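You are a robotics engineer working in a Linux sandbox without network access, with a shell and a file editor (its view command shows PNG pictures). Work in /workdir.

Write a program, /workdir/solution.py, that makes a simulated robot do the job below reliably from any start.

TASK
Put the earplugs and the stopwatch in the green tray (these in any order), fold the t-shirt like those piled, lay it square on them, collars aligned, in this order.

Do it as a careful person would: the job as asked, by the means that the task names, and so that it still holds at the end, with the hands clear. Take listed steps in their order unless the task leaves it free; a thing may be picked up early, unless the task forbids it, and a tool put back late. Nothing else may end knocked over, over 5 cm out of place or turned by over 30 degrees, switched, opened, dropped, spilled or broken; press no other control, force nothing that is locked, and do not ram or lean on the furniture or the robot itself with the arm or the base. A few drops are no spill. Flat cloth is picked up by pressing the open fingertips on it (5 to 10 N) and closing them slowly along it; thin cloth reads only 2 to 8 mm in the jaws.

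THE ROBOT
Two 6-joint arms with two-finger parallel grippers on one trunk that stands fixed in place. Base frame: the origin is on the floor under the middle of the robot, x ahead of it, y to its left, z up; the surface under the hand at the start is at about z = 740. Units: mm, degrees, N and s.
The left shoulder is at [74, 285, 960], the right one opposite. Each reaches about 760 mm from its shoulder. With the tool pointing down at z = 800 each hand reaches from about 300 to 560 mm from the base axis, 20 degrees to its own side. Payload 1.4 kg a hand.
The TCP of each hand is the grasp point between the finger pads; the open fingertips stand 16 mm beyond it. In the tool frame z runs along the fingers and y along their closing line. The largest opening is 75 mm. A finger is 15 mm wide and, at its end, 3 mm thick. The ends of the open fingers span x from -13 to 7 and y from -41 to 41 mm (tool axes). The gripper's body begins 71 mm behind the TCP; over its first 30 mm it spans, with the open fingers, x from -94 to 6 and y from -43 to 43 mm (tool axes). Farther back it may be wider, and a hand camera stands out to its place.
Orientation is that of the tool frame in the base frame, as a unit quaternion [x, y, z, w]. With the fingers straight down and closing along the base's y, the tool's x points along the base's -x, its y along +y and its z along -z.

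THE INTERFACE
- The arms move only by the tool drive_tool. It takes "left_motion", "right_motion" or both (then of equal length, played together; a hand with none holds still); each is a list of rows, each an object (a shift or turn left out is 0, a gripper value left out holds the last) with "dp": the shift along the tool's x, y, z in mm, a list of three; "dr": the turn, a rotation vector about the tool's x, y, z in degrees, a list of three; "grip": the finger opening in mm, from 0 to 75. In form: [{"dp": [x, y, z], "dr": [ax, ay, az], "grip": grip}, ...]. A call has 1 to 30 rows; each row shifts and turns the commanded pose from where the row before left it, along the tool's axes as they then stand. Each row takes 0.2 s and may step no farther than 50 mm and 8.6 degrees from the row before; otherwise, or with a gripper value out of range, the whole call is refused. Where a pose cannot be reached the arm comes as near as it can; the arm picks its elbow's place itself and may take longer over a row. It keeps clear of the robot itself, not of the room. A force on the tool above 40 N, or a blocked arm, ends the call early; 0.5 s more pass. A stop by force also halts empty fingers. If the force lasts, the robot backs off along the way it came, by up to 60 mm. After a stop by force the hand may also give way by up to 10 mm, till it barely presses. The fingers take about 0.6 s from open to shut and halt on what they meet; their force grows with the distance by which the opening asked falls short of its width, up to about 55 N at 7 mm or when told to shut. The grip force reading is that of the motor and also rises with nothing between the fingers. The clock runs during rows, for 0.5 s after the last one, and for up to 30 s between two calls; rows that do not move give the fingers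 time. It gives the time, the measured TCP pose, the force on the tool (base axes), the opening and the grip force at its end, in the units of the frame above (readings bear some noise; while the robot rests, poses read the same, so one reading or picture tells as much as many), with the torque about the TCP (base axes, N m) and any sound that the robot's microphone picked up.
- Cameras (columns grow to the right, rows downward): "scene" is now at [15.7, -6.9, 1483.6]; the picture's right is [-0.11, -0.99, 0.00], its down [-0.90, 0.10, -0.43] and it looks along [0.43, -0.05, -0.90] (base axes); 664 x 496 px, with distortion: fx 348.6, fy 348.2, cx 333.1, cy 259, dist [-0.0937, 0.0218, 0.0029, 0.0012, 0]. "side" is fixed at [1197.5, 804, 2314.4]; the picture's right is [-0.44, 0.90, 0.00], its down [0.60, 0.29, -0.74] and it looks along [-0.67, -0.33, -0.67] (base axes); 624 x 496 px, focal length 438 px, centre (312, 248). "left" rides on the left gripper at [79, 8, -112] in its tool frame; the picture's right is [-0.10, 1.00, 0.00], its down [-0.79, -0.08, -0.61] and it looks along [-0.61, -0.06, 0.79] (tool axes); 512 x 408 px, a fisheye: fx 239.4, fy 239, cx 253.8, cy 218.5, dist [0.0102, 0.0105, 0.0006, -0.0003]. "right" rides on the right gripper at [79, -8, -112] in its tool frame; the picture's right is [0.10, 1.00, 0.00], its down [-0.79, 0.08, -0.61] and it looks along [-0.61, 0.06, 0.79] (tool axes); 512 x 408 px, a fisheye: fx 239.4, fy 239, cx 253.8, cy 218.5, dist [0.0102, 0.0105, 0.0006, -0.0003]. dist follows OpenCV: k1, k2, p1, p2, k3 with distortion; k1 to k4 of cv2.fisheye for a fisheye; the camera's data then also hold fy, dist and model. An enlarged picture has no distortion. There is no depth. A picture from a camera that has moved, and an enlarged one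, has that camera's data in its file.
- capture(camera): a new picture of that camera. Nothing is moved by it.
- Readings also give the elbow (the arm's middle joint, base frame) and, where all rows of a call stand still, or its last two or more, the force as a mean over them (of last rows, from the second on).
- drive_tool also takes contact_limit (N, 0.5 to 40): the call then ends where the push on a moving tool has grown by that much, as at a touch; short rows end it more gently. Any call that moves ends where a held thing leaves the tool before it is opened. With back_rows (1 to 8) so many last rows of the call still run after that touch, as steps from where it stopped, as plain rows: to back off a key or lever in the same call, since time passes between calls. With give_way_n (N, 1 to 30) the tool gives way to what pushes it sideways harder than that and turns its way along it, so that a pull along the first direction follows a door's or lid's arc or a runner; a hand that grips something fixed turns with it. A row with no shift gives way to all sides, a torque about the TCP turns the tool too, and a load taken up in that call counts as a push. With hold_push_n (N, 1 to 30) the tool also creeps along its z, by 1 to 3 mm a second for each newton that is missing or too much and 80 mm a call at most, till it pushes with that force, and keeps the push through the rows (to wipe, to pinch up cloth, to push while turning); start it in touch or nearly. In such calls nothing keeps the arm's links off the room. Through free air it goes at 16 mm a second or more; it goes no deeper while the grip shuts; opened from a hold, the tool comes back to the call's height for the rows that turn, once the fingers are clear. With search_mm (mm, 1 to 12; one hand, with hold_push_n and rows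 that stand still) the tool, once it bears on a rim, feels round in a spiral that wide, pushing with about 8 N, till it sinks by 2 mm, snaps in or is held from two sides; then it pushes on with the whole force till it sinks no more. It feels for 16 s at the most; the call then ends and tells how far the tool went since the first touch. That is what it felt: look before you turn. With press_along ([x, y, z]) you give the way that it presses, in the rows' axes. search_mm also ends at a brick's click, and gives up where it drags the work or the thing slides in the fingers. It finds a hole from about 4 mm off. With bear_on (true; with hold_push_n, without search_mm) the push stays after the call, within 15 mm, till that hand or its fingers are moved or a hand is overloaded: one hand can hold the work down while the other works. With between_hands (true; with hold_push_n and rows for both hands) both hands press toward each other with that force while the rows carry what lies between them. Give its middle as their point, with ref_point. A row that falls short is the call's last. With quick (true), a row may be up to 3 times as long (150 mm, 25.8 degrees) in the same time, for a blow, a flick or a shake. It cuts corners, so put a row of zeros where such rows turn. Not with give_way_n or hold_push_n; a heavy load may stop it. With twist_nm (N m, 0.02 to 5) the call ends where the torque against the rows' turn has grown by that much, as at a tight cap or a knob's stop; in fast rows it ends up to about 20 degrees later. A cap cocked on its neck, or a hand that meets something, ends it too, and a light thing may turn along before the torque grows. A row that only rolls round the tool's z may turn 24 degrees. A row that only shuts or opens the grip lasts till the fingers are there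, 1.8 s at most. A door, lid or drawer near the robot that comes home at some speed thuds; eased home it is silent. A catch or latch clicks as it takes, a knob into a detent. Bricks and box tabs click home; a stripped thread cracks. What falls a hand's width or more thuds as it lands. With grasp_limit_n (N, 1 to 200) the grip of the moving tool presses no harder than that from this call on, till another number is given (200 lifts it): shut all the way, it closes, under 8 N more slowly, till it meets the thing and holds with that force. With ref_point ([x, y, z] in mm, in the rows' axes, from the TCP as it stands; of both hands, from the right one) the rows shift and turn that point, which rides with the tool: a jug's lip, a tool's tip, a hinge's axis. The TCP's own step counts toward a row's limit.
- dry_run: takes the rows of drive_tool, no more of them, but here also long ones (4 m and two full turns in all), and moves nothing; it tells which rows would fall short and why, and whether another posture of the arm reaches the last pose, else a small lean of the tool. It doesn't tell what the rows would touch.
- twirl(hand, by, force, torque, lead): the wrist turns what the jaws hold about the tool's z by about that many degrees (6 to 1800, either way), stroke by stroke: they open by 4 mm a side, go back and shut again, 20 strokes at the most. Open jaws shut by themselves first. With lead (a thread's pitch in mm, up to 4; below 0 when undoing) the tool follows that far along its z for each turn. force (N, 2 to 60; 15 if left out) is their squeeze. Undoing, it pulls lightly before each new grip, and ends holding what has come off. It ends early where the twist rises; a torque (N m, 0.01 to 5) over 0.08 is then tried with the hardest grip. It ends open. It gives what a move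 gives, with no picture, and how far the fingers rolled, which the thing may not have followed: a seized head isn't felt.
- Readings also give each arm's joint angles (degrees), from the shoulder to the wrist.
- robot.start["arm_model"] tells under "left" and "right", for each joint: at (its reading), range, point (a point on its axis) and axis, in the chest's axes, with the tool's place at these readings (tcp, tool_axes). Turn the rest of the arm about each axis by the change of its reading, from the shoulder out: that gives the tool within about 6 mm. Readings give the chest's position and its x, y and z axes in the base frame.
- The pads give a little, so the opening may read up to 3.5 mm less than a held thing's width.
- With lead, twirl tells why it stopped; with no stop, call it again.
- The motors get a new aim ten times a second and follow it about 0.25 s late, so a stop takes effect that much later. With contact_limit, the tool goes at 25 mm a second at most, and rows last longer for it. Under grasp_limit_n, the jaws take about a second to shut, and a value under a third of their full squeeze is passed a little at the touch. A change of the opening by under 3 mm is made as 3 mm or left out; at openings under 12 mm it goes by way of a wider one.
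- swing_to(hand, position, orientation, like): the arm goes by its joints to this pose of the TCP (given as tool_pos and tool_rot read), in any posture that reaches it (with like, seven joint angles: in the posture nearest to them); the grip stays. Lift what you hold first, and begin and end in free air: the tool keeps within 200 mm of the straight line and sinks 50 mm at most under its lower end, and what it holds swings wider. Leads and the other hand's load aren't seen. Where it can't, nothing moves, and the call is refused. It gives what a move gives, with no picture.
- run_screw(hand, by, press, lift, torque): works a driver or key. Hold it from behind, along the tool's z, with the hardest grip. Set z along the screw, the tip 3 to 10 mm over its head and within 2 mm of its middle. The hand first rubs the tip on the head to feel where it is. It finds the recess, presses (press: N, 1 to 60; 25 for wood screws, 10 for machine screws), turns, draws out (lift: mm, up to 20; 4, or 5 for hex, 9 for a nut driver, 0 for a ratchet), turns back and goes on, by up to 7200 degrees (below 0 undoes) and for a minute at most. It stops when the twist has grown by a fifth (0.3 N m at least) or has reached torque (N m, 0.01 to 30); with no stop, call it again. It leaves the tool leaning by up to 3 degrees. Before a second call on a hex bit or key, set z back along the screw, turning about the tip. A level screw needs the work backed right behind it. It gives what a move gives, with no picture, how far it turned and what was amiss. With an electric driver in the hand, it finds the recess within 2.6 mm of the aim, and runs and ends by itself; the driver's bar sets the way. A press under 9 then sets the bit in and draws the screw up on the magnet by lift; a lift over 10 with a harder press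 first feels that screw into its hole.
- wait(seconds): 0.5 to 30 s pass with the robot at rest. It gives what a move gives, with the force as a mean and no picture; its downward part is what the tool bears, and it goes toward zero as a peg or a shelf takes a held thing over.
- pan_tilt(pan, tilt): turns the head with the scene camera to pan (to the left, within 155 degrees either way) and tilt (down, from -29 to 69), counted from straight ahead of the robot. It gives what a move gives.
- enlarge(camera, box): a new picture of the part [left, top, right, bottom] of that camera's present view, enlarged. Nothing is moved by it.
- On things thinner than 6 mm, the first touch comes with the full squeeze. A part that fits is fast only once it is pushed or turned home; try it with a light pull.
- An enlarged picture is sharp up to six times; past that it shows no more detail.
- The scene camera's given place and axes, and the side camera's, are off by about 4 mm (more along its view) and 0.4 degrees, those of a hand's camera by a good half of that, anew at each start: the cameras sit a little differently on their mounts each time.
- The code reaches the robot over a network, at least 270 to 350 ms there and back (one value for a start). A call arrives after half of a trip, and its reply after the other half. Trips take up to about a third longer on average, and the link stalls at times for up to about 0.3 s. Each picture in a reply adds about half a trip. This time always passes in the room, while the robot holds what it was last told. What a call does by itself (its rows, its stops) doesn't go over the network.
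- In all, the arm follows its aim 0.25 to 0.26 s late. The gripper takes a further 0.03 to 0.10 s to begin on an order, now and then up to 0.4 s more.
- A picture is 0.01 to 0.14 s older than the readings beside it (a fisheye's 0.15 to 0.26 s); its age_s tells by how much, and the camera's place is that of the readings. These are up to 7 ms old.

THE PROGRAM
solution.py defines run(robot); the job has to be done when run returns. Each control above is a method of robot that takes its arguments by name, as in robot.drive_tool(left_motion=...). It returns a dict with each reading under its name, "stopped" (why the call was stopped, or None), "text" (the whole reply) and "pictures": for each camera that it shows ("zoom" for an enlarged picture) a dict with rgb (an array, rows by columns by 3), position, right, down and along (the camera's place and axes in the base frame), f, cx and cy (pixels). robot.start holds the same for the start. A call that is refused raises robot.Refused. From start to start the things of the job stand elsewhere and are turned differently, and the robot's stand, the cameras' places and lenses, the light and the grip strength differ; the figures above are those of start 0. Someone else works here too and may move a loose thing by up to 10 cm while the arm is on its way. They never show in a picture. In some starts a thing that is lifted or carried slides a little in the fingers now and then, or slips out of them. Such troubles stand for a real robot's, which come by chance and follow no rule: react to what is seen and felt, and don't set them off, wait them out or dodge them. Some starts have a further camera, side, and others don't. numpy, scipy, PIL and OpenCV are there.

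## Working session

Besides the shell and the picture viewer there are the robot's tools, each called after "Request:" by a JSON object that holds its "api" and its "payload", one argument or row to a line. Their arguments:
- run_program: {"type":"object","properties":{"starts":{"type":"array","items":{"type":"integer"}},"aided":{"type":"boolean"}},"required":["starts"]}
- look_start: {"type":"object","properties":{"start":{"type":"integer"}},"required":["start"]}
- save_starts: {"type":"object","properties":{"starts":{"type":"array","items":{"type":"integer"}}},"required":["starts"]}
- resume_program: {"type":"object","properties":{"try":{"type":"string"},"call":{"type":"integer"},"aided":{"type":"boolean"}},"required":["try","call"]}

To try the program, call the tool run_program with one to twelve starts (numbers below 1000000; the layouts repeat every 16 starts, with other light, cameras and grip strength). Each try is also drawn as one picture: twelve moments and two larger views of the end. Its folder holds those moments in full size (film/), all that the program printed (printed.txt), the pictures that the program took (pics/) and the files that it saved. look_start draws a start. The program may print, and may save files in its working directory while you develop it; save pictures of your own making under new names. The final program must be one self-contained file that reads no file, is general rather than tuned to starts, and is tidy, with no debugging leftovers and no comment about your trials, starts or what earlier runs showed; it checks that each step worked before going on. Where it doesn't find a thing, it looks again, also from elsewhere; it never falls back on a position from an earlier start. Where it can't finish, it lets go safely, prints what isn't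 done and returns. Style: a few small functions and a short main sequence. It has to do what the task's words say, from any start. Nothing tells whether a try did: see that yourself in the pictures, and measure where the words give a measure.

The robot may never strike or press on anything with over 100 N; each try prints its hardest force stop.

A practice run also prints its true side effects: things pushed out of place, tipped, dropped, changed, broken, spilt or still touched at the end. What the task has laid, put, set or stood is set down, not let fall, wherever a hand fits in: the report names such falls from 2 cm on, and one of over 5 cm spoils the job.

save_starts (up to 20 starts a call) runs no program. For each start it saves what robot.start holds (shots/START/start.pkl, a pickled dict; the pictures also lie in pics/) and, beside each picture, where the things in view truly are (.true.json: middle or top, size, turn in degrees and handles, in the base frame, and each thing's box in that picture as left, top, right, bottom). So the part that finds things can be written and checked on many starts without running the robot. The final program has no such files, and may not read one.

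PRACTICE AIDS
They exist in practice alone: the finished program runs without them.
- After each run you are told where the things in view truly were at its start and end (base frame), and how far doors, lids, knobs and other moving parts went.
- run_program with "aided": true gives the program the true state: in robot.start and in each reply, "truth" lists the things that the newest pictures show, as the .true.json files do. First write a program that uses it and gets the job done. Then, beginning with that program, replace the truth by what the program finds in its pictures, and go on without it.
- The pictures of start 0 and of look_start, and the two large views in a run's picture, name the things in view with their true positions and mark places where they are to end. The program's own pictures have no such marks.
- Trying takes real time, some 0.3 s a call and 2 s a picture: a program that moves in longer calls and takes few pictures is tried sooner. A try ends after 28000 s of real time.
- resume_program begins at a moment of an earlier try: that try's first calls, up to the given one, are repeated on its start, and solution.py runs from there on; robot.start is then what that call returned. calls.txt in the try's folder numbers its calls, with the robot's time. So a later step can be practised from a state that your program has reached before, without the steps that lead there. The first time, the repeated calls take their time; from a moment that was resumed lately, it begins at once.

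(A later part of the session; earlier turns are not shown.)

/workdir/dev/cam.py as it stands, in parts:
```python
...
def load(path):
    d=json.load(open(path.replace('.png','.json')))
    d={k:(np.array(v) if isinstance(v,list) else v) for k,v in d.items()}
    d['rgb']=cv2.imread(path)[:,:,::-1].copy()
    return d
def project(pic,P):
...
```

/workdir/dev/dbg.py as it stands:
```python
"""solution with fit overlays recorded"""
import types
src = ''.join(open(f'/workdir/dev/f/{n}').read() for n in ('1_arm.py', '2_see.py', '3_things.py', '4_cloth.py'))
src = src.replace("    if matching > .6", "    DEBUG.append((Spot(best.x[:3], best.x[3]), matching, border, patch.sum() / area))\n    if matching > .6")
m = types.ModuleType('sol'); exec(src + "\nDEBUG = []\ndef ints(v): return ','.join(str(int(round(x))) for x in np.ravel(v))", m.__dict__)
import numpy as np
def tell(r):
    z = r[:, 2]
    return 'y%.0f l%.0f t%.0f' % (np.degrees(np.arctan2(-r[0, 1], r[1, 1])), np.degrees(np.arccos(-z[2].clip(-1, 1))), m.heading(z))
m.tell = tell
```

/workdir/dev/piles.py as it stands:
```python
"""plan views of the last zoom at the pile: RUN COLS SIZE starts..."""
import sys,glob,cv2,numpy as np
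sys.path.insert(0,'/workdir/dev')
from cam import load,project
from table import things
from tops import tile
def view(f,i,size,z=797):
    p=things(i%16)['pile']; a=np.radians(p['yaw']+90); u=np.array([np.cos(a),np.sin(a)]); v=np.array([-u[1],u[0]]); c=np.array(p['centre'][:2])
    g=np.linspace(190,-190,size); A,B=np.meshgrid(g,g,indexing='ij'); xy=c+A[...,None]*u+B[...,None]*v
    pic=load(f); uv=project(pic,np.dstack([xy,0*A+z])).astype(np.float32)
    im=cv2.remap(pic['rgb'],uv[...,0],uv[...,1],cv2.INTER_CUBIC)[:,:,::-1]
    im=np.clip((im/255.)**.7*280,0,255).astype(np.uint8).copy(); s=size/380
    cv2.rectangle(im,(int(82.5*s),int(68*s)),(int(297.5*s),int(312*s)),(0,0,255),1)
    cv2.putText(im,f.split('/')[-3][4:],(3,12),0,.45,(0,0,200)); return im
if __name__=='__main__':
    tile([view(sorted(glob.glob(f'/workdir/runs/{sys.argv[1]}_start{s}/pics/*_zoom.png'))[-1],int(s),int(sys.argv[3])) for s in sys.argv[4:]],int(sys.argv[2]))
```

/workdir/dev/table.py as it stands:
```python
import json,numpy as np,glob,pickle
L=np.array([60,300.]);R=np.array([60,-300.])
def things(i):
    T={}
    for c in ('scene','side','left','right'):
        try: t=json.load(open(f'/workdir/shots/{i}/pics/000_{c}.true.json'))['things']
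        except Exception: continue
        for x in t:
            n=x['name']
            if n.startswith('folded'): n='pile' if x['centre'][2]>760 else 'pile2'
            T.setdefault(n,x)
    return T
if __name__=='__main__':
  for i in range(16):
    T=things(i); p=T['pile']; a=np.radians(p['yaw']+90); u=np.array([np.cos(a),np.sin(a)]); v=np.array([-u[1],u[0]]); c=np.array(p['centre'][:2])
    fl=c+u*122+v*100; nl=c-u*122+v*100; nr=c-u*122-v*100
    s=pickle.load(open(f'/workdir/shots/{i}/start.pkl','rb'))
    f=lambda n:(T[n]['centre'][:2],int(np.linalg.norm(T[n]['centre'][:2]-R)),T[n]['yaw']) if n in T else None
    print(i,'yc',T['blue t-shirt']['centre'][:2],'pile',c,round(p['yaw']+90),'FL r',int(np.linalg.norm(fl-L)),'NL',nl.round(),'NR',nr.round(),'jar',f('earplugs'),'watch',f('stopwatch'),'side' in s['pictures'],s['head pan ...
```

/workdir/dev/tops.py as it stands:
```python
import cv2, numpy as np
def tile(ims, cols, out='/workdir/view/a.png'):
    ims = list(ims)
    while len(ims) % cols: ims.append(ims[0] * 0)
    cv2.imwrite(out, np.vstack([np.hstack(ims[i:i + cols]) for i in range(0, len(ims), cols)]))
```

Request:
{"api": "run_program", "payload": {
  "starts": [201,217,159,164,168,170,172,174,177,179,182,233],
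  "aided": false
}}

```text
start 201: the program ran to its end; ended at 379 s after 184 calls; force stops 0; side effects: none; picture: runs/046_start201/film.png
truly, at the start (base frame, mm): earplugs middle [708.0, -242.0, 762.0], turned -101.0 degrees; odds tray top [505.0, 470.0, 744.0], turned 0.0 degrees; stopwatch middle [533.0, -452.0, 750.0], turned 119.0 degrees; blue t-shirt middle [444.0, 80.0, 742.0], its own corners (two of the hem, then the upper outer ends) [[191.0, -111.0, 742.0], [178.0, 253.0, 742.0], [561.0, 359.0, 743.0], [580.0, -190.0, 743.0]], the middle of its top edge [668.0, 88.0, 742.0], 100% lying open; folded blue t-shirt middle [307.0, -261.0, 771.0], turned -84.0 degrees; folded blue t-shirt middle [321.0, -264.0, 750.0], turned -87.0 degrees
truly, at the end (base frame, mm): earplugs middle [473.0, 475.0, 766.0], turned -35.0 degrees; odds tray top [505.0, 470.0, 744.0], turned 0.0 degrees; stopwatch middle [540.0, 475.0, 754.0], turned 89.0 degrees; blue t-shirt middle [299.0, -264.0, 796.0], its own corners (two of the hem, then the upper outer ends) [[406.0, -198.0, 786.0], [400.0, -340.0, 793.0], [319.0, -205.0, 805.0], [319.0, -241.0, 787.0]], the middle of its top edge [415.0, -252.0, 786.0], 26% lying open; plug-on coil middle [162.0, -860.0, 753.0], turned -90.0 degrees; green tray middle [505.0, 470.0, 757.0], turned 0.0 degrees; plug-on coil middle [162.0, -915.0, 753.0], turned -82.0 degrees; folded blue t-shirt middle [307.0, -261.0, 771.0], turned -84.0 degrees; folded blue t-shirt middle [321.0, -264.0, 750.0], turned -87.0 degrees; plug-on coil middle [162.0, -973.0, 753.0], turned -96.0 degrees

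start 217: the program ran to its end; ended at 348 s after 168 calls; force stops 0; side effects: none; picture: runs/046_start217/film.png
truly, at the start (base frame, mm): earplugs middle [708.0, -242.0, 762.0], turned -101.0 degrees; odds tray top [505.0, 470.0, 744.0], turned 0.0 degrees; stopwatch middle [533.0, -452.0, 750.0], turned 119.0 degrees; blue t-shirt middle [444.0, 80.0, 742.0], its own corners (two of the hem, then the upper outer ends) [[191.0, -111.0, 742.0], [178.0, 253.0, 742.0], [561.0, 359.0, 743.0], [580.0, -190.0, 743.0]], the middle of its top edge [668.0, 88.0, 742.0], 100% lying open; folded blue t-shirt middle [307.0, -261.0, 771.0], turned -84.0 degrees; folded blue t-shirt middle [321.0, -264.0, 750.0], turned -87.0 degrees
truly, at the end (base frame, mm): earplugs middle [468.0, 470.0, 766.0], turned -38.0 degrees; odds tray top [505.0, 470.0, 744.0], turned 0.0 degrees; stopwatch middle [535.0, 463.0, 754.0], turned 89.0 degrees; blue t-shirt middle [295.0, -256.0, 795.0], its own corners (two of the hem, then the upper outer ends) [[388.0, -168.0, 784.0], [402.0, -328.0, 788.0], [332.0, -210.0, 808.0], [297.0, -237.0, 795.0]], the middle of its top edge [410.0, -243.0, 784.0], 27% lying open; plug-on coil middle [162.0, -860.0, 753.0], turned -90.0 degrees; green tray middle [505.0, 470.0, 757.0], turned 0.0 degrees; plug-on coil middle [162.0, -915.0, 753.0], turned -82.0 degrees; folded blue t-shirt middle [308.0, -263.0, 771.0], turned -85.0 degrees; folded blue t-shirt middle [321.0, -266.0, 750.0], turned -88.0 degrees; plug-on coil middle [162.0, -973.0, 753.0], turned -96.0 degrees

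start 159: the program ran to its end; ended at 361 s after 168 calls; force stops 0; side effects: none; picture: runs/046_start159/film.png
truly, at the start (base frame, mm): earplugs middle [689.0, -348.0, 762.0], turned 107.0 degrees; odds tray top [505.0, 470.0, 744.0], turned 0.0 degrees; stopwatch middle [464.0, -489.0, 750.0], turned 71.0 degrees; blue t-shirt middle [444.0, 80.0, 742.0], its own corners (two of the hem, then the upper outer ends) [[191.0, -111.0, 742.0], [178.0, 253.0, 742.0], [561.0, 359.0, 743.0], [580.0, -190.0, 743.0]], the middle of its top edge [668.0, 88.0, 742.0], 100% lying open; folded blue t-shirt middle [335.0, -284.0, 771.0], turned -107.0 degrees; folded blue t-shirt middle [341.0, -295.0, 750.0], turned -110.0 degrees; plug-on coil middle [162.0, -860.0, 753.0], turned -90.0 degrees; plug-on coil middle [162.0, -915.0, 753.0], turned -82.0 degrees
truly, at the end (base frame, mm): earplugs middle [466.0, 471.0, 766.0], turned -179.0 degrees; odds tray top [505.0, 470.0, 744.0], turned 0.0 degrees; stopwatch middle [535.0, 471.0, 754.0], turned 91.0 degrees; blue t-shirt middle [329.0, -286.0, 795.0], its own corners (two of the hem, then the upper outer ends) [[445.0, -238.0, 788.0], [400.0, -390.0, 789.0], [376.0, -264.0, 795.0], [377.0, -302.0, 786.0]], the middle of its top edge [435.0, -329.0, 790.0], 27% lying open; plug-on coil middle [162.0, -860.0, 753.0], turned -90.0 degrees; green tray middle [505.0, 470.0, 757.0], turned 0.0 degrees; plug-on coil middle [162.0, -915.0, 753.0], turned -82.0 degrees; folded blue t-shirt middle [335.0, -284.0, 771.0], turned -107.0 degrees; folded blue t-shirt middle [341.0, -295.0, 750.0], turned -110.0 degrees; plug-on coil middle [162.0, -973.0, 753.0], turned -96.0 degrees

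start 164: the program ran to its end; ended at 343 s after 166 calls; force stops 0; side effects: none; picture: runs/046_start164/film.png
truly, at the start (base frame, mm): earplugs middle [573.0, -492.0, 762.0], turned 88.0 degrees; odds tray top [505.0, 370.0, 744.0], turned 0.0 degrees; stopwatch middle [549.0, -407.0, 750.0], turned 6.0 degrees; blue t-shirt middle [444.0, -20.0, 742.0], its own corners (two of the hem, then the upper outer ends) [[191.0, -211.0, 742.0], [178.0, 153.0, 742.0], [561.0, 259.0, 743.0], [580.0, -290.0, 743.0]], the middle of its top edge [668.0, -12.0, 742.0], 100% lying open; folded blue t-shirt middle [306.0, -377.0, 771.0], turned -85.0 degrees; folded blue t-shirt middle [320.0, -381.0, 750.0], turned -87.0 degrees; green tray middle [505.0, 370.0, 757.0], turned 0.0 degrees; plug-on coil middle [162.0, -960.0, 753.0], turned -90.0 degrees
truly, at the end (base frame, mm): earplugs middle [463.0, 373.0, 766.0], turned -172.0 degrees; odds tray top [505.0, 370.0, 744.0], turned 0.0 degrees; stopwatch middle [539.0, 370.0, 754.0], turned 91.0 degrees; blue t-shirt middle [301.0, -378.0, 795.0], its own corners (two of the hem, then the upper outer ends) [[387.0, -277.0, 787.0], [401.0, -453.0, 789.0], [344.0, -343.0, 802.0], [307.0, -372.0, 794.0]], the middle of its top edge [424.0, -362.0, 781.0], 28% lying open; folded blue t-shirt middle [306.0, -377.0, 771.0], turned -84.0 degrees; folded blue t-shirt middle [320.0, -380.0, 750.0], turned -87.0 degrees; green tray middle [505.0, 370.0, 757.0], turned 0.0 degrees; plug-on coil middle [162.0, -960.0, 753.0], turned -90.0 degrees; plug-on coil middle [162.0, -1015.0, 753.0], turned -82.0 degrees

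start 168: the program ran to its end; ended at 358 s after 166 calls; force stops 0; side effects: none; picture: runs/046_start168/film.png
truly, at the start (base frame, mm): earplugs middle [699.0, -217.0, 762.0], turned 91.0 degrees; odds tray top [505.0, 470.0, 744.0], turned 0.0 degrees; stopwatch middle [505.0, -251.0, 750.0], turned -76.0 degrees; blue t-shirt middle [444.0, 80.0, 742.0], its own corners (two of the hem, then the upper outer ends) [[191.0, -111.0, 742.0], [178.0, 253.0, 742.0], [561.0, 359.0, 743.0], [580.0, -190.0, 743.0]], the middle of its top edge [668.0, 88.0, 742.0], 100% lying open; folded blue t-shirt middle [291.0, -253.0, 771.0], turned -85.0 degrees; folded blue t-shirt middle [305.0, -256.0, 750.0], turned -87.0 degrees; green tray middle [505.0, 470.0, 757.0], turned 0.0 degrees
truly, at the end (base frame, mm): earplugs middle [464.0, 461.0, 766.0], turned 153.0 degrees; odds tray top [505.0, 464.0, 744.0], turned 0.0 degrees; stopwatch middle [535.0, 465.0, 754.0], turned -92.0 degrees; blue t-shirt middle [281.0, -251.0, 795.0], its own corners (two of the hem, then the upper outer ends) [[374.0, -167.0, 788.0], [384.0, -312.0, 787.0], [323.0, -222.0, 798.0], [329.0, -251.0, 786.0]], the middle of its top edge [396.0, -240.0, 784.0], 27% lying open; plug-on coil middle [162.0, -860.0, 753.0], turned -90.0 degrees; green tray middle [505.0, 464.0, 757.0], turned 0.0 degrees; plug-on coil middle [162.0, -915.0, 753.0], turned -82.0 degrees; folded blue t-shirt middle [292.0, -253.0, 771.0], turned -85.0 degrees; folded blue t-shirt middle [305.0, -256.0, 750.0], turned -87.0 degrees; plug-on coil middle [162.0, -973.0, 753.0], turned -96.0 degrees

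start 170: the program ran to its end; ended at 412 s after 196 calls; force stops 0; side effects: none; picture: runs/046_start170/film.png
truly, at the start (base frame, mm): earplugs middle [759.0, -222.0, 762.0], turned 80.0 degrees; odds tray top [505.0, 470.0, 744.0], turned 0.0 degrees; stopwatch middle [518.0, -434.0, 750.0], turned -42.0 degrees; blue t-shirt middle [444.0, 80.0, 742.0], its own corners (two of the hem, then the upper outer ends) [[191.0, -111.0, 742.0], [178.0, 253.0, 742.0], [561.0, 359.0, 743.0], [580.0, -190.0, 743.0]], the middle of its top edge [668.0, 88.0, 742.0], 100% lying open; folded blue t-shirt middle [302.0, -283.0, 771.0], turned -91.0 degrees; folded blue t-shirt middle [311.0, -292.0, 750.0], turned -93.0 degrees; plug-on coil middle [162.0, -860.0, 753.0], turned -90.0 degrees
truly, at the end (base frame, mm): earplugs middle [461.0, 468.0, 766.0], turned 130.0 degrees; odds tray top [505.0, 470.0, 744.0], turned 0.0 degrees; stopwatch middle [545.0, 472.0, 754.0], turned -91.0 degrees; blue t-shirt middle [297.0, -286.0, 796.0], its own corners (two of the hem, then the upper outer ends) [[405.0, -206.0, 788.0], [390.0, -365.0, 786.0], [325.0, -251.0, 799.0], [312.0, -286.0, 786.0]], the middle of its top edge [406.0, -283.0, 786.0], 26% lying open; plug-on coil middle [162.0, -860.0, 753.0], turned -90.0 degrees; green tray middle [505.0, 470.0, 757.0], turned 0.0 degrees; plug-on coil middle [162.0, -915.0, 753.0], turned -82.0 degrees; folded blue t-shirt middle [302.0, -282.0, 771.0], turned -90.0 degrees; folded blue t-shirt middle [311.0, -290.0, 750.0], turned -93.0 degrees; plug-on coil middle [162.0, -973.0, 753.0], turned -96.0 degrees

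start 172: the program ran to its end; ended at 380 s after 178 calls; force stops 0; side effects: none; picture: runs/046_start172/film.png
truly, at the start (base frame, mm): earplugs middle [708.0, -354.0, 762.0], turned -62.0 degrees; odds tray top [505.0, 370.0, 744.0], turned 0.0 degrees; stopwatch middle [534.0, -364.0, 750.0], turned -90.0 degrees; blue t-shirt middle [444.0, -20.0, 742.0], its own corners (two of the hem, then the upper outer ends) [[191.0, -211.0, 742.0], [178.0, 153.0, 742.0], [561.0, 259.0, 743.0], [580.0, -290.0, 743.0]], the middle of its top edge [668.0, -12.0, 742.0], 100% lying open; folded blue t-shirt middle [297.0, -413.0, 771.0], turned -94.0 degrees; folded blue t-shirt middle [306.0, -425.0, 750.0], turned -96.0 degrees
truly, at the end (base frame, mm): earplugs middle [462.0, 374.0, 766.0], turned 42.0 degrees; odds tray top [505.0, 370.0, 744.0], turned 0.0 degrees; stopwatch middle [538.0, 370.0, 754.0], turned 91.0 degrees; blue t-shirt middle [293.0, -413.0, 795.0], its own corners (two of the hem, then the upper outer ends) [[410.0, -370.0, 789.0], [389.0, -494.0, 787.0], [328.0, -394.0, 786.0], [285.0, -387.0, 786.0]], the middle of its top edge [411.0, -427.0, 789.0], 28% lying open; folded blue t-shirt middle [297.0, -413.0, 771.0], turned -93.0 degrees; folded blue t-shirt middle [306.0, -424.0, 750.0], turned -96.0 degrees; green tray middle [505.0, 370.0, 757.0], turned 0.0 degrees; plug-on coil middle [162.0, -960.0, 753.0], turned -90.0 degrees

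start 174: the program ran to its end; ended at 354 s after 166 calls; force stops 0; side effects: none; picture: runs/046_start174/film.png
truly, at the start (base frame, mm): earplugs middle [535.0, -560.0, 762.0], turned 6.0 degrees; odds tray top [505.0, 320.0, 744.0], turned 0.0 degrees; stopwatch middle [537.0, -395.0, 750.0], turned -138.0 degrees; blue t-shirt middle [444.0, -70.0, 742.0], its own corners (two of the hem, then the upper outer ends) [[191.0, -261.0, 742.0], [178.0, 103.0, 742.0], [561.0, 209.0, 743.0], [580.0, -340.0, 743.0]], the middle of its top edge [668.0, -62.0, 742.0], 100% lying open; folded blue t-shirt middle [300.0, -392.0, 771.0], turned -90.0 degrees; folded blue t-shirt middle [309.0, -401.0, 750.0], turned -93.0 degrees; green tray middle [505.0, 320.0, 757.0], turned 0.0 degrees
truly, at the end (base frame, mm): earplugs middle [455.0, 319.0, 766.0], turned 143.0 degrees; odds tray top [505.0, 320.0, 744.0], turned 0.0 degrees; stopwatch middle [534.0, 320.0, 754.0], turned 98.0 degrees; blue t-shirt middle [302.0, -388.0, 794.0], its own corners (two of the hem, then the upper outer ends) [[400.0, -286.0, 786.0], [414.0, -469.0, 787.0], [338.0, -369.0, 798.0], [320.0, -369.0, 786.0]], the middle of its top edge [417.0, -396.0, 790.0], 29% lying open; folded blue t-shirt middle [300.0, -391.0, 771.0], turned -90.0 degrees; folded blue t-shirt middle [310.0, -400.0, 750.0], turned -93.0 degrees; green tray middle [505.0, 320.0, 757.0], turned 0.0 degrees

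start 177: the program ran to its end; ended at 359 s after 166 calls; force stops 0; side effects: none; picture: runs/046_start177/film.png
truly, at the start (base frame, mm): earplugs middle [564.0, -327.0, 762.0], turned 26.0 degrees; odds tray top [505.0, 470.0, 744.0], turned 0.0 degrees; stopwatch middle [549.0, -232.0, 750.0], turned 89.0 degrees; blue t-shirt middle [444.0, 80.0, 742.0], its own corners (two of the hem, then the upper outer ends) [[191.0, -111.0, 742.0], [178.0, 253.0, 742.0], [561.0, 359.0, 743.0], [580.0, -190.0, 743.0]], the middle of its top edge [668.0, 88.0, 742.0], 100% lying open; folded blue t-shirt middle [321.0, -303.0, 771.0], turned -97.0 degrees; folded blue t-shirt middle [329.0, -318.0, 750.0], turned -99.0 degrees; plug-on coil middle [162.0, -860.0, 753.0], turned -90.0 degrees; green tray middle [505.0, 470.0, 757.0], turned 0.0 degrees
truly, at the end (base frame, mm): earplugs middle [450.0, 465.0, 766.0], turned 144.0 degrees; odds tray top [505.0, 470.0, 744.0], turned 0.0 degrees; stopwatch middle [523.0, 469.0, 754.0], turned 88.0 degrees; blue t-shirt middle [318.0, -307.0, 794.0], its own corners (two of the hem, then the upper outer ends) [[411.0, -225.0, 785.0], [402.0, -399.0, 788.0], [372.0, -297.0, 793.0], [380.0, -314.0, 786.0]], the middle of its top edge [442.0, -321.0, 781.0], 30% lying open; green tray middle [505.0, 470.0, 757.0], turned 0.0 degrees; plug-on coil middle [162.0, -860.0, 753.0], turned -90.0 degrees; plug-on coil middle [162.0, -915.0, 753.0], turned -82.0 degrees; folded blue t-shirt middle [321.0, -303.0, 771.0], turned -96.0 degrees; folded blue t-shirt middle [329.0, -318.0, 750.0], turned -99.0 degrees; plug-on coil middle [162.0, -973.0, 753.0], turned -96.0 degrees

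start 179: the program ran to its end; ended at 362 s after 171 calls; force stops 0; side effects: none; picture: runs/046_start179/film.png
truly, at the start (base frame, mm): earplugs middle [624.0, -451.0, 762.0], turned -145.0 degrees; odds tray top [505.0, 470.0, 744.0], turned 0.0 degrees; stopwatch middle [536.0, -267.0, 750.0], turned 127.0 degrees; blue t-shirt middle [444.0, 80.0, 742.0], its own corners (two of the hem, then the upper outer ends) [[191.0, -111.0, 742.0], [178.0, 253.0, 742.0], [561.0, 359.0, 743.0], [580.0, -190.0, 743.0]], the middle of its top edge [668.0, 88.0, 742.0], 100% lying open; folded blue t-shirt middle [308.0, -247.0, 771.0], turned -92.0 degrees; folded blue t-shirt middle [317.0, -258.0, 750.0], turned -95.0 degrees
truly, at the end (base frame, mm): earplugs middle [462.0, 470.0, 766.0], turned -58.0 degrees; odds tray top [505.0, 470.0, 744.0], turned 0.0 degrees; stopwatch middle [539.0, 471.0, 754.0], turned 86.0 degrees; blue t-shirt middle [302.0, -246.0, 794.0], its own corners (two of the hem, then the upper outer ends) [[417.0, -174.0, 787.0], [390.0, -324.0, 787.0], [347.0, -228.0, 799.0], [332.0, -231.0, 786.0]], the middle of its top edge [420.0, -248.0, 786.0], 29% lying open; green tray middle [505.0, 470.0, 757.0], turned 0.0 degrees; plug-on coil middle [162.0, -860.0, 753.0], turned -90.0 degrees; plug-on coil middle [162.0, -915.0, 753.0], turned -82.0 degrees; plug-on coil middle [162.0, -973.0, 753.0], turned -96.0 degrees; folded blue t-shirt middle [308.0, -247.0, 771.0], turned -92.0 degrees; folded blue t-shirt middle [317.0, -257.0, 750.0], turned -94.0 degrees

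start 182: the program ran to its end; ended at 349 s after 166 calls; force stops 0; side effects: none; picture: runs/046_start182/film.png
truly, at the start (base frame, mm): earplugs middle [702.0, -249.0, 762.0], turned -159.0 degrees; odds tray top [505.0, 470.0, 744.0], turned 0.0 degrees; stopwatch middle [543.0, -313.0, 750.0], turned -127.0 degrees; blue t-shirt middle [444.0, 80.0, 742.0], its own corners (two of the hem, then the upper outer ends) [[191.0, -111.0, 742.0], [178.0, 253.0, 742.0], [561.0, 359.0, 743.0], [580.0, -190.0, 743.0]], the middle of its top edge [668.0, 88.0, 742.0], 100% lying open; folded blue t-shirt middle [312.0, -266.0, 771.0], turned -88.0 degrees; folded blue t-shirt middle [322.0, -273.0, 750.0], turned -90.0 degrees
truly, at the end (base frame, mm): earplugs middle [466.0, 477.0, 766.0], turned -97.0 degrees; odds tray top [505.0, 470.0, 744.0], turned 0.0 degrees; stopwatch middle [540.0, 475.0, 754.0], turned -92.0 degrees; blue t-shirt middle [311.0, -274.0, 795.0], its own corners (two of the hem, then the upper outer ends) [[410.0, -189.0, 788.0], [414.0, -353.0, 787.0], [339.0, -243.0, 794.0], [350.0, -290.0, 786.0]], the middle of its top edge [421.0, -253.0, 789.0], 26% lying open; plug-on coil middle [162.0, -860.0, 753.0], turned -90.0 degrees; green tray middle [505.0, 470.0, 757.0], turned 0.0 degrees; plug-on coil middle [162.0, -915.0, 753.0], turned -82.0 degrees; folded blue t-shirt middle [312.0, -266.0, 771.0], turned -88.0 degrees; plug-on coil middle [162.0, -973.0, 753.0], turned -96.0 degrees; folded blue t-shirt middle [322.0, -272.0, 750.0], turned -90.0 degrees

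start 233: the program ran to its end; ended at 374 s after 177 calls; force stops 0; side effects: none; picture: runs/046_start233/film.png
truly, at the start (base frame, mm): earplugs middle [708.0, -242.0, 762.0], turned -101.0 degrees; odds tray top [505.0, 470.0, 744.0], turned 0.0 degrees; stopwatch middle [533.0, -452.0, 750.0], turned 119.0 degrees; blue t-shirt middle [444.0, 80.0, 742.0], its own corners (two of the hem, then the upper outer ends) [[191.0, -111.0, 742.0], [178.0, 253.0, 742.0], [561.0, 359.0, 743.0], [580.0, -190.0, 743.0]], the middle of its top edge [668.0, 88.0, 742.0], 100% lying open; folded blue t-shirt middle [307.0, -261.0, 771.0], turned -84.0 degrees; folded blue t-shirt middle [321.0, -264.0, 750.0], turned -87.0 degrees; plug-on coil middle [162.0, -860.0, 753.0], turned -90.0 degrees
truly, at the end (base frame, mm): earplugs middle [470.0, 473.0, 766.0], turned -34.0 degrees; odds tray top [505.0, 470.0, 744.0], turned 0.0 degrees; stopwatch middle [531.0, 472.0, 754.0], turned 89.0 degrees; blue t-shirt middle [299.0, -260.0, 795.0], its own corners (two of the hem, then the upper outer ends) [[398.0, -179.0, 788.0], [407.0, -327.0, 795.0], [330.0, -209.0, 810.0], [309.0, -251.0, 786.0]], the middle of its top edge [415.0, -250.0, 789.0], 26% lying open; plug-on coil middle [162.0, -860.0, 753.0], turned -90.0 degrees; green tray middle [505.0, 470.0, 757.0], turned 0.0 degrees; plug-on coil middle [162.0, -915.0, 753.0], turned -82.0 degrees; folded blue t-shirt middle [307.0, -261.0, 771.0], turned -84.0 degrees; folded blue t-shirt middle [321.0, -264.0, 750.0], turned -87.0 degrees; plug-on coil middle [162.0, -973.0, 753.0], turned -96.0 degrees
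```

```bash
cd /workdir/dev; for s in 201 217 159 164 168 170 172 174 177 179 182 233; do echo "== $s: $(cat ../runs/046_start$s/printed.txt)"; done; python piles.py 046 4 440 201 217 159 164 168 170 172 174 177 179 182 233; python o1.py 046
```

```text
== 201: 
== 217: 
== 159: 
== 164: 
== 168: 
== 170: 
== 172: 
== 174: 
== 177: 
== 179: 
== 182: 
== 233: 
046 159 u  3 hem1 315,116,-93    hem2 311,118,-96    top 295,121,-103   fold 116,-91    off  -3 along -16
046 164 u  1 hem1 332,108,-100   hem2 326,110,-105   top 297,113,-103   fold 104,-104   off   2 along -29
046 168 u  1 hem1 319,123,-84    hem2 311,122,-90    top 298,122,-98    fold 118,-88    off  -4 along -13
046 170 u  4 hem1 300,118,-75    hem2 290,117,-78    top 289,119,-97    fold 112,-89    off  -9 along  -1
046 172 u  1 hem1 343,61,-146    hem2 338,64,-145    top 332,74,-151    fold 61,-146    off   2 along  -6
046 174 u  1 hem1 311,78,-136    hem2 309,81,-133    top 305,90,-138    fold 88,-128    off   2 along  -5
046 177 u  2 hem1 298,130,-87    hem2 271,124,-96    top 228,125,-103   fold 133,-86    off  -3 along -43
046 179 u  2 hem1 304,126,-91    hem2 299,135,-92    top 287,130,-110   fold 118,-108   off -12 along -11
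046 182 u  2 hem1 316,126,-73    hem2 303,127,-74    top 294,124,-94    fold 111,-89    off -12 along  -9
046 201 u  5 hem1 286,84,-115    hem2 280,85,-118    top 262,85,-131    fold 92,-116    off  -7 along -17
046 217 u  2 hem1 344,134,-73    hem2 328,130,-82    top 313,126,-94    fold 128,-75    off  -9 along -14
046 233 u  4 hem1 283,94,-92     hem2 277,93,-96     top 264,95,-120    fold 95,-100    off -11 along -14
```

View /workdir/view/a.png

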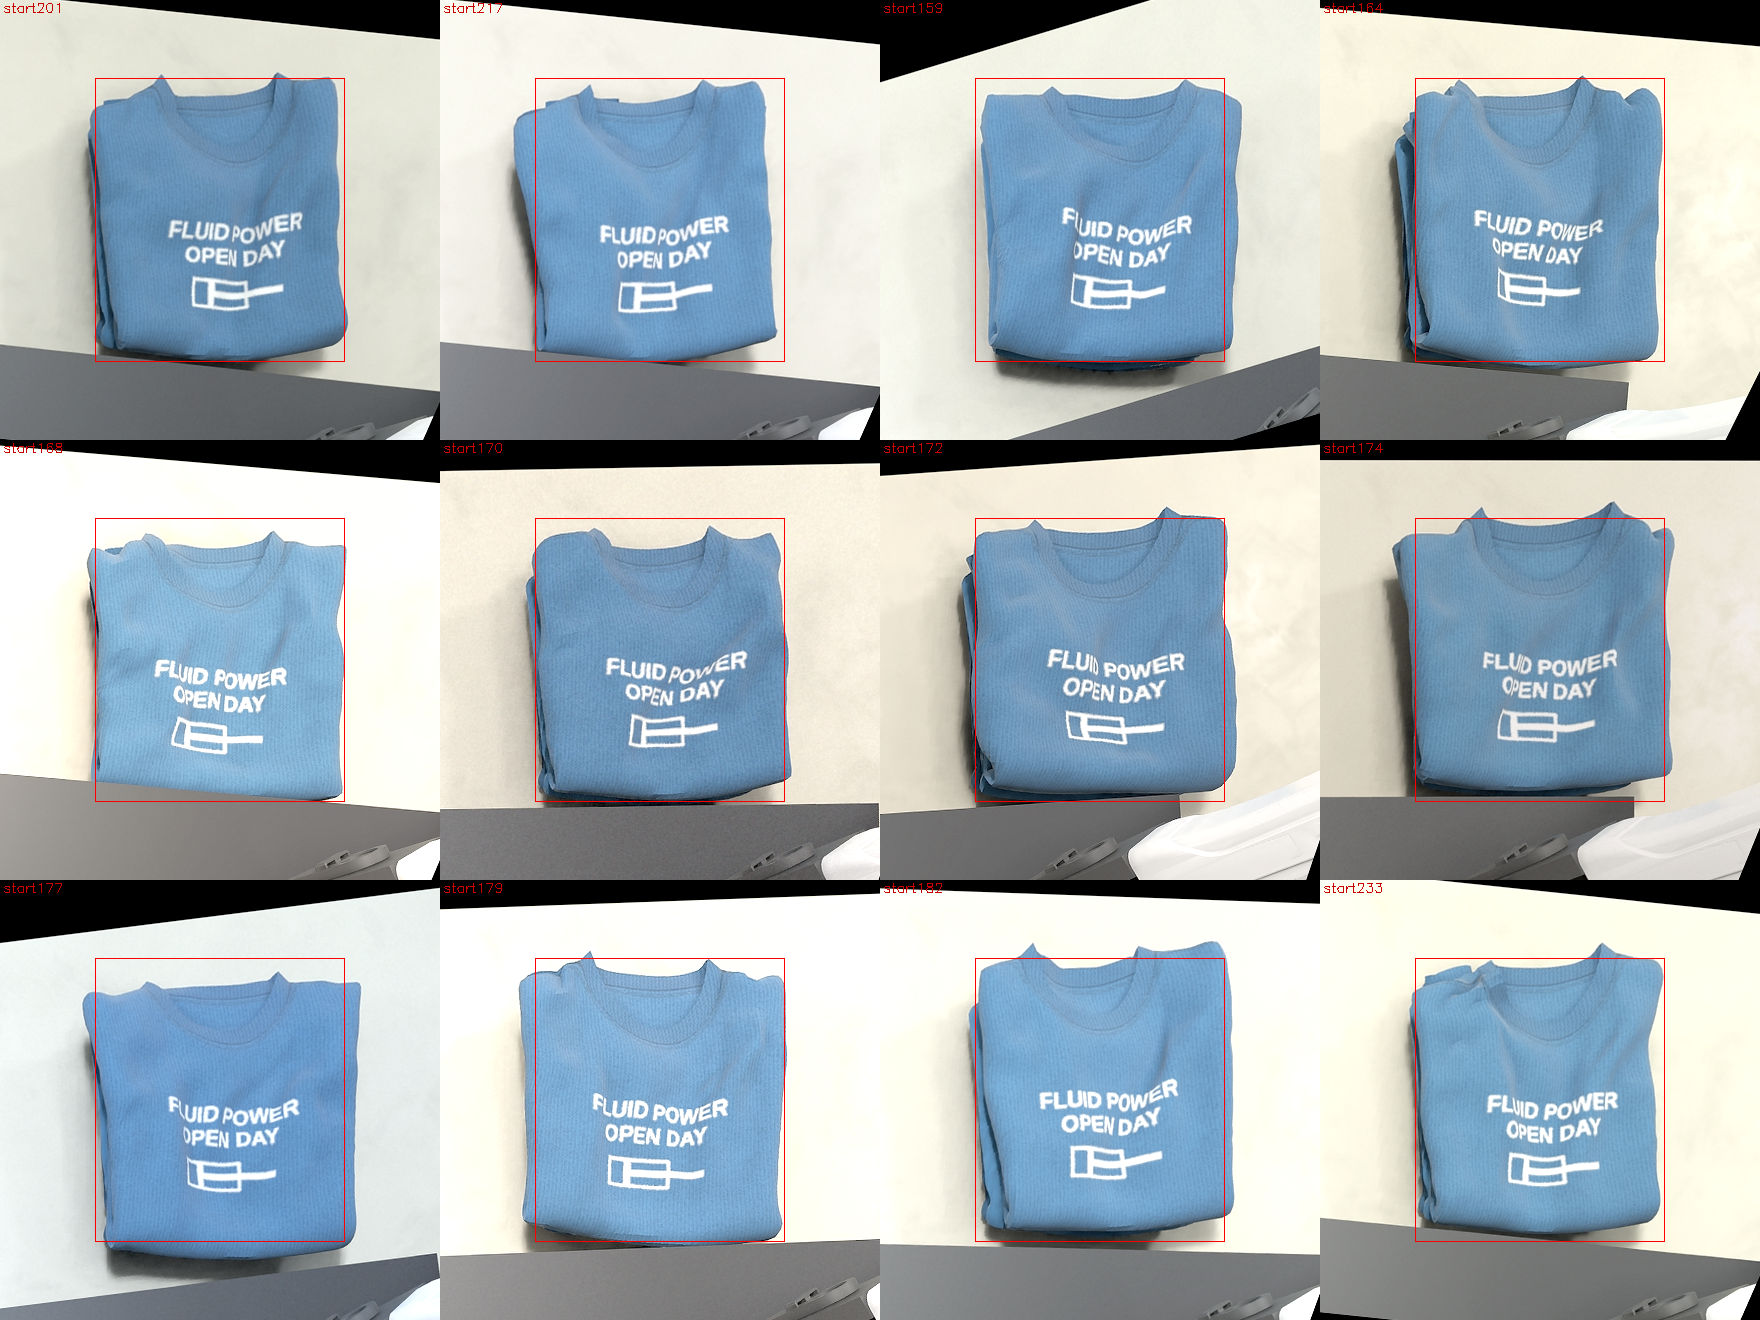

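```bash
cd /workdir/dev; cat piles.py; for s in 159 201 170 172 179 233 217; do echo "== $s: $(ls ../runs/046_start$s/pics/*.png | sed 's/.*_//; s/.png//' | cut -c1 | tr -d '\n')"; done; head -5 ../runs/046_start170/calls.txt | cut -c1-200; ls ../runs/046_start170
```

```text
"""plan views of the last zoom at the pile: RUN COLS SIZE starts..."""
import sys,glob,cv2,numpy as np
sys.path.insert(0,'/workdir/dev')
from cam import load,project
from table import things
from tops import tile
def view(f,i,size,z=797):
    p=things(i%16)['pile']; a=np.radians(p['yaw']+90); u=np.array([np.cos(a),np.sin(a)]); v=np.array([-u[1],u[0]]); c=np.array(p['centre'][:2])
    g=np.linspace(190,-190,size); A,B=np.meshgrid(g,g,indexing='ij'); xy=c+A[...,None]*u+B[...,None]*v
    pic=load(f); uv=project(pic,np.dstack([xy,0*A+z])).astype(np.float32)
    im=cv2.remap(pic['rgb'],uv[...,0],uv[...,1],cv2.INTER_CUBIC)[:,:,::-1]
    im=np.clip((im/255.)**.7*280,0,255).astype(np.uint8).copy(); s=size/380
    cv2.rectangle(im,(int(82.5*s),int(68*s)),(int(297.5*s),int(312*s)),(0,0,255),1)
    cv2.putText(im,f.split('/')[-3][4:],(3,12),0,.45,(0,0,200)); return im
if __name__=='__main__':
    tile([view(sorted(glob.glob(f'/workdir/runs/{sys.argv[1]}_start{s}/pics/*_zoom.png'))[-1],int(s),int(sys.argv[3])) for s in sys.argv[4:]],int(sys.argv[2]))
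== 159: lrssszzzzzzzzzzzrrrzzzzzlllzzzzzzzzzrrzzzzzlllzzzzzlzrzlrzzzzlzzzlrzz
== 201: lrssszzzzzzzzzzzrrrrzzzzzlllzzzzzzzzzrrzzzzzlllzzzzzlzrzlrzlrzzzzlzzzlrzz
== 170: lrssszzzzzzzzzzzrrzzzzzlllzzzzzzzzzrrzzzzzzrrzzzzzlllzzzzzlzrzlrzlrzzzzlzzzlrzz
== 172: lrssszzzzzzzzzzzrrzzzzzlllzzzzzzzzzrrzzzzzzrrzzzzzlllzzzzzlzrzlrzzzzlzzzlrzz
== 179: lrssszzzzzzzzzzzrrrrzzzzzlllzzzzzzzzzrrzzzzzlllzzzzzlzrzlrzzzzlzzzlrzz
== 233: lrssszzzzzzzzzzzrrzzzzzlllzzzzzzzzzrrzzzzzlllzzzzzlzrzlrzlrzzzzlzzzlrzz
== 217: lrssszzzzzzzzzzzrrzzzzzlllzzzzzzzzzrrzzzzzlllzzzzzlzrzlrzzzzlzzzlrzz
1 1.9 s swing_to
2 3.2 s swing_to
3 4.6 s pan_tilt
4 5.0 s capture
5 5.5 s enlarge
calls.txt
film
film.png
pics
printed.txt
solution.py
```

```bash
cd /workdir; cmp solution.py dev/final_046.py && echo same; wc -l solution.py; grep -n "open(\|truth\|pickle\|imwrite\|print(\|start [0-9]\|trial\|TODO" solution.py; python -c "import ast;ast.parse(open('solution.py').read());print('ok')"; grep -n "#" solution.py | cut -c1-150
```

```text
same
1216 solution.py
1215:        print(f'Stopped: {trouble}. Not done: {"; ".join(name for name, _ in to_do)}.')
ok
20:TABLE, CLOTH, PILE_TOP = 740., 742., 783.  # heights
21:OBSTACLES = {}  # name: middle, half size and top of a thing that has been seen
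32:# ---------------------------------------------------------------- geometry
78:# ---------------------------------------------------------------- model of the arms
82:TIP = np.array([-3., 0., 16.])  # from the TCP, in tool axes
85:STIFF = np.array([80., 80., 80., 10., 10., 10.])  # N m per radian
86:PLAY = np.array([.45, 1.2, .9, 1.1, .8, .8])  # by this much friction holds each joint back
88:PLATE_FRONT, PLATE_SIDE, PLATE_TOP = 164, 440, 867  # the plate that the arms stand on
89:# Balls that cover a hand, in tool axes, and the radii of those along the arm followed by these.
137:    lever = np.degrees(jacobian(hand, q)[2]) / 1000  # rise in m for a radian
226:# ---------------------------------------------------------------- driving the arms
234:        self.sightings = []  # hand, joint angles, and the hand's error as its camera saw it there
279:                halted = SIDES if self.last['stopped'] else hands  # a stop resets the idle hand's aim as well
380:# ---------------------------------------------------------------- seeing
382:CELL = 1.5  # pictures are redrawn as plans of the table, on a grid with cells of this size
384:WHOLE_TABLE = (510, 0), (340, 690)  # middle and half size of a place to look at
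474:    cloth = binary_fill_holes(morph(blue(rgb, .15), cv2.MORPH_CLOSE, 6))  # cloth looks paler from a low angle
523:# ---------------------------------------------------------------- outlines of cloth
562:Flat = namedtuple('Flat', 'hem u span')  # middle of the hem, direction to the collar, half the span of the sleeves
563:Packet = namedtuple('Packet', 'middle u length width')  # u points to the collar
625:# ---------------------------------------------------------------- the small things and the tray
627:# Its colour and shape (only the round jar has a lid), the height at which it is gripped and its place along the tray.
647:SPARE = {'left': 18, 'right': 36}  # room under a carried thing; the right arm stretches farther and sags more
679:    if thing.lid is not None:  # only a crescent shows under the lid, and its width changes with the camera's tilt
852:# ---------------------------------------------------------------- handling cloth
854:HALF_WIDTH = 104  # from the shirt's middle line to each lengthwise fold
855:ROLL = np.eye(6)[5]  # a slight roll keeps a row from waiting for the fingers
952:# ---------------------------------------------------------------- folding
1089:# ---------------------------------------------------------------- laying it on the pile
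1135:    aloft = {h: errors[h] * [1, 1, .3] - UP * 12 * (h == 'left') for h in SIDES}  # the stretched left arm sags
1138:    slack = np.interp(too_far, (-170, 0), (3, 10))  # hands that roll outward have to part to keep the cloth taut
1199:# ---------------------------------------------------------------- the job
```

```bash
cd /workdir/dev; cat > meas.py <<'EOF'
import sys,glob,cv2,numpy as np
from cam import load,project
from table import things
from scipy.ndimage import binary_fill_holes,label
for s in sys.argv[2:]:
    f=sorted(glob.glob(f'/workdir/runs/{sys.argv[1]}_start{s}/pics/*_zoom.png'))[-1]
    p=things(int(s)%16)['pile']; a=np.radians(p['yaw']+90); u=np.array([np.cos(a),np.sin(a)]); v=np.array([-u[1],u[0]]); c=np.array(p['centre'][:2])
    g=np.linspace(190,-190,381); A,B=np.meshgrid(g,g,indexing='ij'); xy=c+A[...,None]*u+B[...,None]*v
    pic=load(f); M=True
    for z in (797,790):
        uv=project(pic,np.dstack([xy,0*A+z])).astype(np.float32)
        im=cv2.remap(pic['rgb'],uv[...,0],uv[...,1],cv2.INTER_LINEAR).astype(float)
        M=M&binary_fill_holes((im[...,2]-im[...,0])/(im[...,2]+8)>.3)
    L,n=label(M); M=L==L[190,190]
    print(s,'beyond the pile edge: collar %3.0f fold %3.0f left %3.0f right %3.0f | size %3.0f x %3.0f (pile 244 x 215)'%(A[M].max()-122,-A[M].min()-122,B[M].max()-107.5,-B[M].min()-107.5,np.ptp(A[M]),np.median(M.sum(1)[M.sum(1)>100])))
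EOF
python meas.py 046 201 217 159 164 168 170 172 174 177 179 182 233; sed -n '/^def stow/,$p' f/3_things.py; python - <<'EOF'
import glob
for s in (170,172):
    F=sorted(glob.glob(f'/workdir/runs/046_start{s}/pics/*.png')); print(s,[f.split('/')[-1][:-4] for f in F[33:52]])
EOF
sed -n 48,82p ../runs/046_start172/calls.txt | tr '\n' ';'
```

```text
201 beyond the pile edge: collar   4 fold  -1 left   4 right   2 | size 247 x 210 (pile 244 x 215)
217 beyond the pile edge: collar  -2 fold   0 left  16 right  -6 | size 242 x 205 (pile 244 x 215)
159 beyond the pile edge: collar  -2 fold   6 left  -6 right  14 | size 248 x 216 (pile 244 x 215)
164 beyond the pile edge: collar   1 fold   5 left  14 right  -2 | size 250 x 216 (pile 244 x 215)
168 beyond the pile edge: collar -13 fold  -2 left   2 right   2 | size 229 x 209 (pile 244 x 215)
170 beyond the pile edge: collar  -8 fold   2 left   6 right   6 | size 238 x 214 (pile 244 x 215)
172 beyond the pile edge: collar   9 fold  -1 left   8 right  10 | size 252 x 223 (pile 244 x 215)
174 beyond the pile edge: collar  13 fold  -6 left  16 right   6 | size 251 x 218 (pile 244 x 215)
177 beyond the pile edge: collar -12 fold  15 left  10 right  14 | size 247 x 218 (pile 244 x 215)
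179 beyond the pile edge: collar   6 fold   3 left  12 right   2 | size 253 x 220 (pile 244 x 215)
182 beyond the pile edge: collar  14 fold  -5 left   4 right   8 | size 253 x 217 (pile 244 x 215)
233 beyond the pile edge: collar  12 fold  -8 left   2 right  -2 | size 248 x 202 (pile 244 x 215)
def stow(arms, thing, pile):
    """Gets a thing into the tray. If only the right hand reaches it, that hand first sets it down beside the shirt."""
    place = WHOLE_TABLE
    for tries_left in range(8, -1, -1):
        tray, spot = find(arms, TRAY), find(arms, thing, place)
        del OBSTACLES[thing.name]
        if (abs((spot.foot - tray.foot) @ turn(UP, tray.yaw))[:2] < TRAY_INSIDE).all():
            return
        if not tries_left:
            raise Unfinished(f'cannot get the {thing.name} into the tray')
        outline = find_shirt(arms, pile)
        flat = flat_frame(outline)
        if distance(spot.foot, BASE['left']) < max(560, distance(spot.foot, BASE['right'])):
            hand, goal = 'left', Spot(tray.foot + unit(tray.yaw) * thing.slot + UP * TRAY_FLOOR, tray.yaw)
        else:
            v, along = left_of(flat.u), flat.hem @ flat.u + max(82, PLATE_FRONT + 118 - flat.hem[0])
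            beside = at_z(rim(outline, flat.u, v, along) + v * 54, TABLE)
            hand, goal = 'right', Spot(beside, heading(beside - BASE['right']))
        move(arms, hand, thing, spot, goal, with_hem(outline, flat))
        place = goal.foot, (130, 130)


def stow_things(arms, pile):
    """Takes the nearer and taller thing first, so that it isn't in the way of the other."""
    def rank(thing):
        return distance(find(arms, thing).foot, BASE['right']) - 3 * thing.height

    for thing in sorted((EARPLUGS, STOPWATCH), key=rank):
        stow(arms, thing, pile)

170 ['074_zoom', '075_zoom', '078_right', '080_right', '093_zoom', '094_zoom', '095_zoom', '096_zoom', '097_zoom', '098_zoom', '101_right', '103_right', '120_zoom', '121_zoom', '122_zoom', '123_zoom', '124_zoom', '126_left', '128_left']
172 ['073_zoom', '074_zoom', '077_right', '079_right', '084_zoom', '085_zoom', '086_zoom', '088_zoom', '089_zoom', '090_zoom', '093_right', '095_right', '111_zoom', '112_zoom', '113_zoom', '114_zoom', '115_zoom', '117_left', '120_left']
48 92.8 s drive_tool;49 95.0 s drive_tool;50 98.1 s drive_tool;51 98.7 s enlarge;52 99.6 s enlarge;53 100.7 s enlarge;54 101.6 s enlarge;55 102.5 s enlarge;56 103.5 s enlarge;57 104.5 s enlarge;58 105.4 s enlarge;59 106.6 s enlarge;60 111.4 s drive_tool;61 111.8 s capture;62 113.8 s drive_tool;63 114.3 s capture;64 116.8 s drive_tool;65 118.6 s drive_tool;66 123.1 s drive_tool;67 123.5 s enlarge;68 124.4 s enlarge;69 125.3 s enlarge;70 126.0 s enlarge;71 127.0 s enlarge;72 128.1 s enlarge;73 132.4 s drive_tool;74 132.8 s capture;75 135.2 s drive_tool;76 135.6 s capture;77 137.9 s drive_tool;78 139.6 s drive_tool;79 143.5 s drive_tool;80 150.8 s drive_tool;81 153.7 s drive_tool;82 155.3 s drive_tool;
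```

View /workdir/runs/046_start170/film.png

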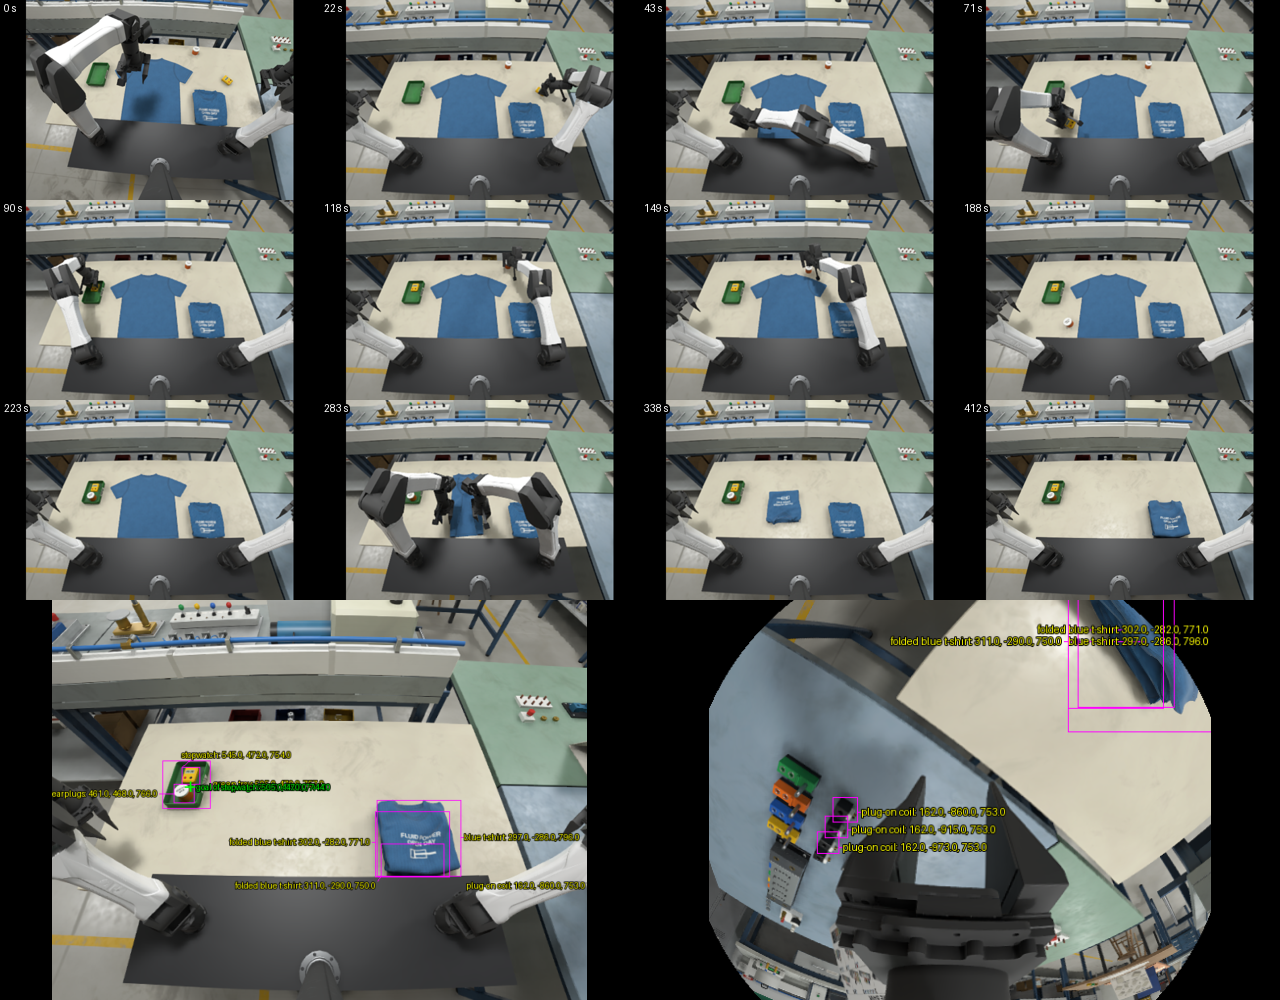

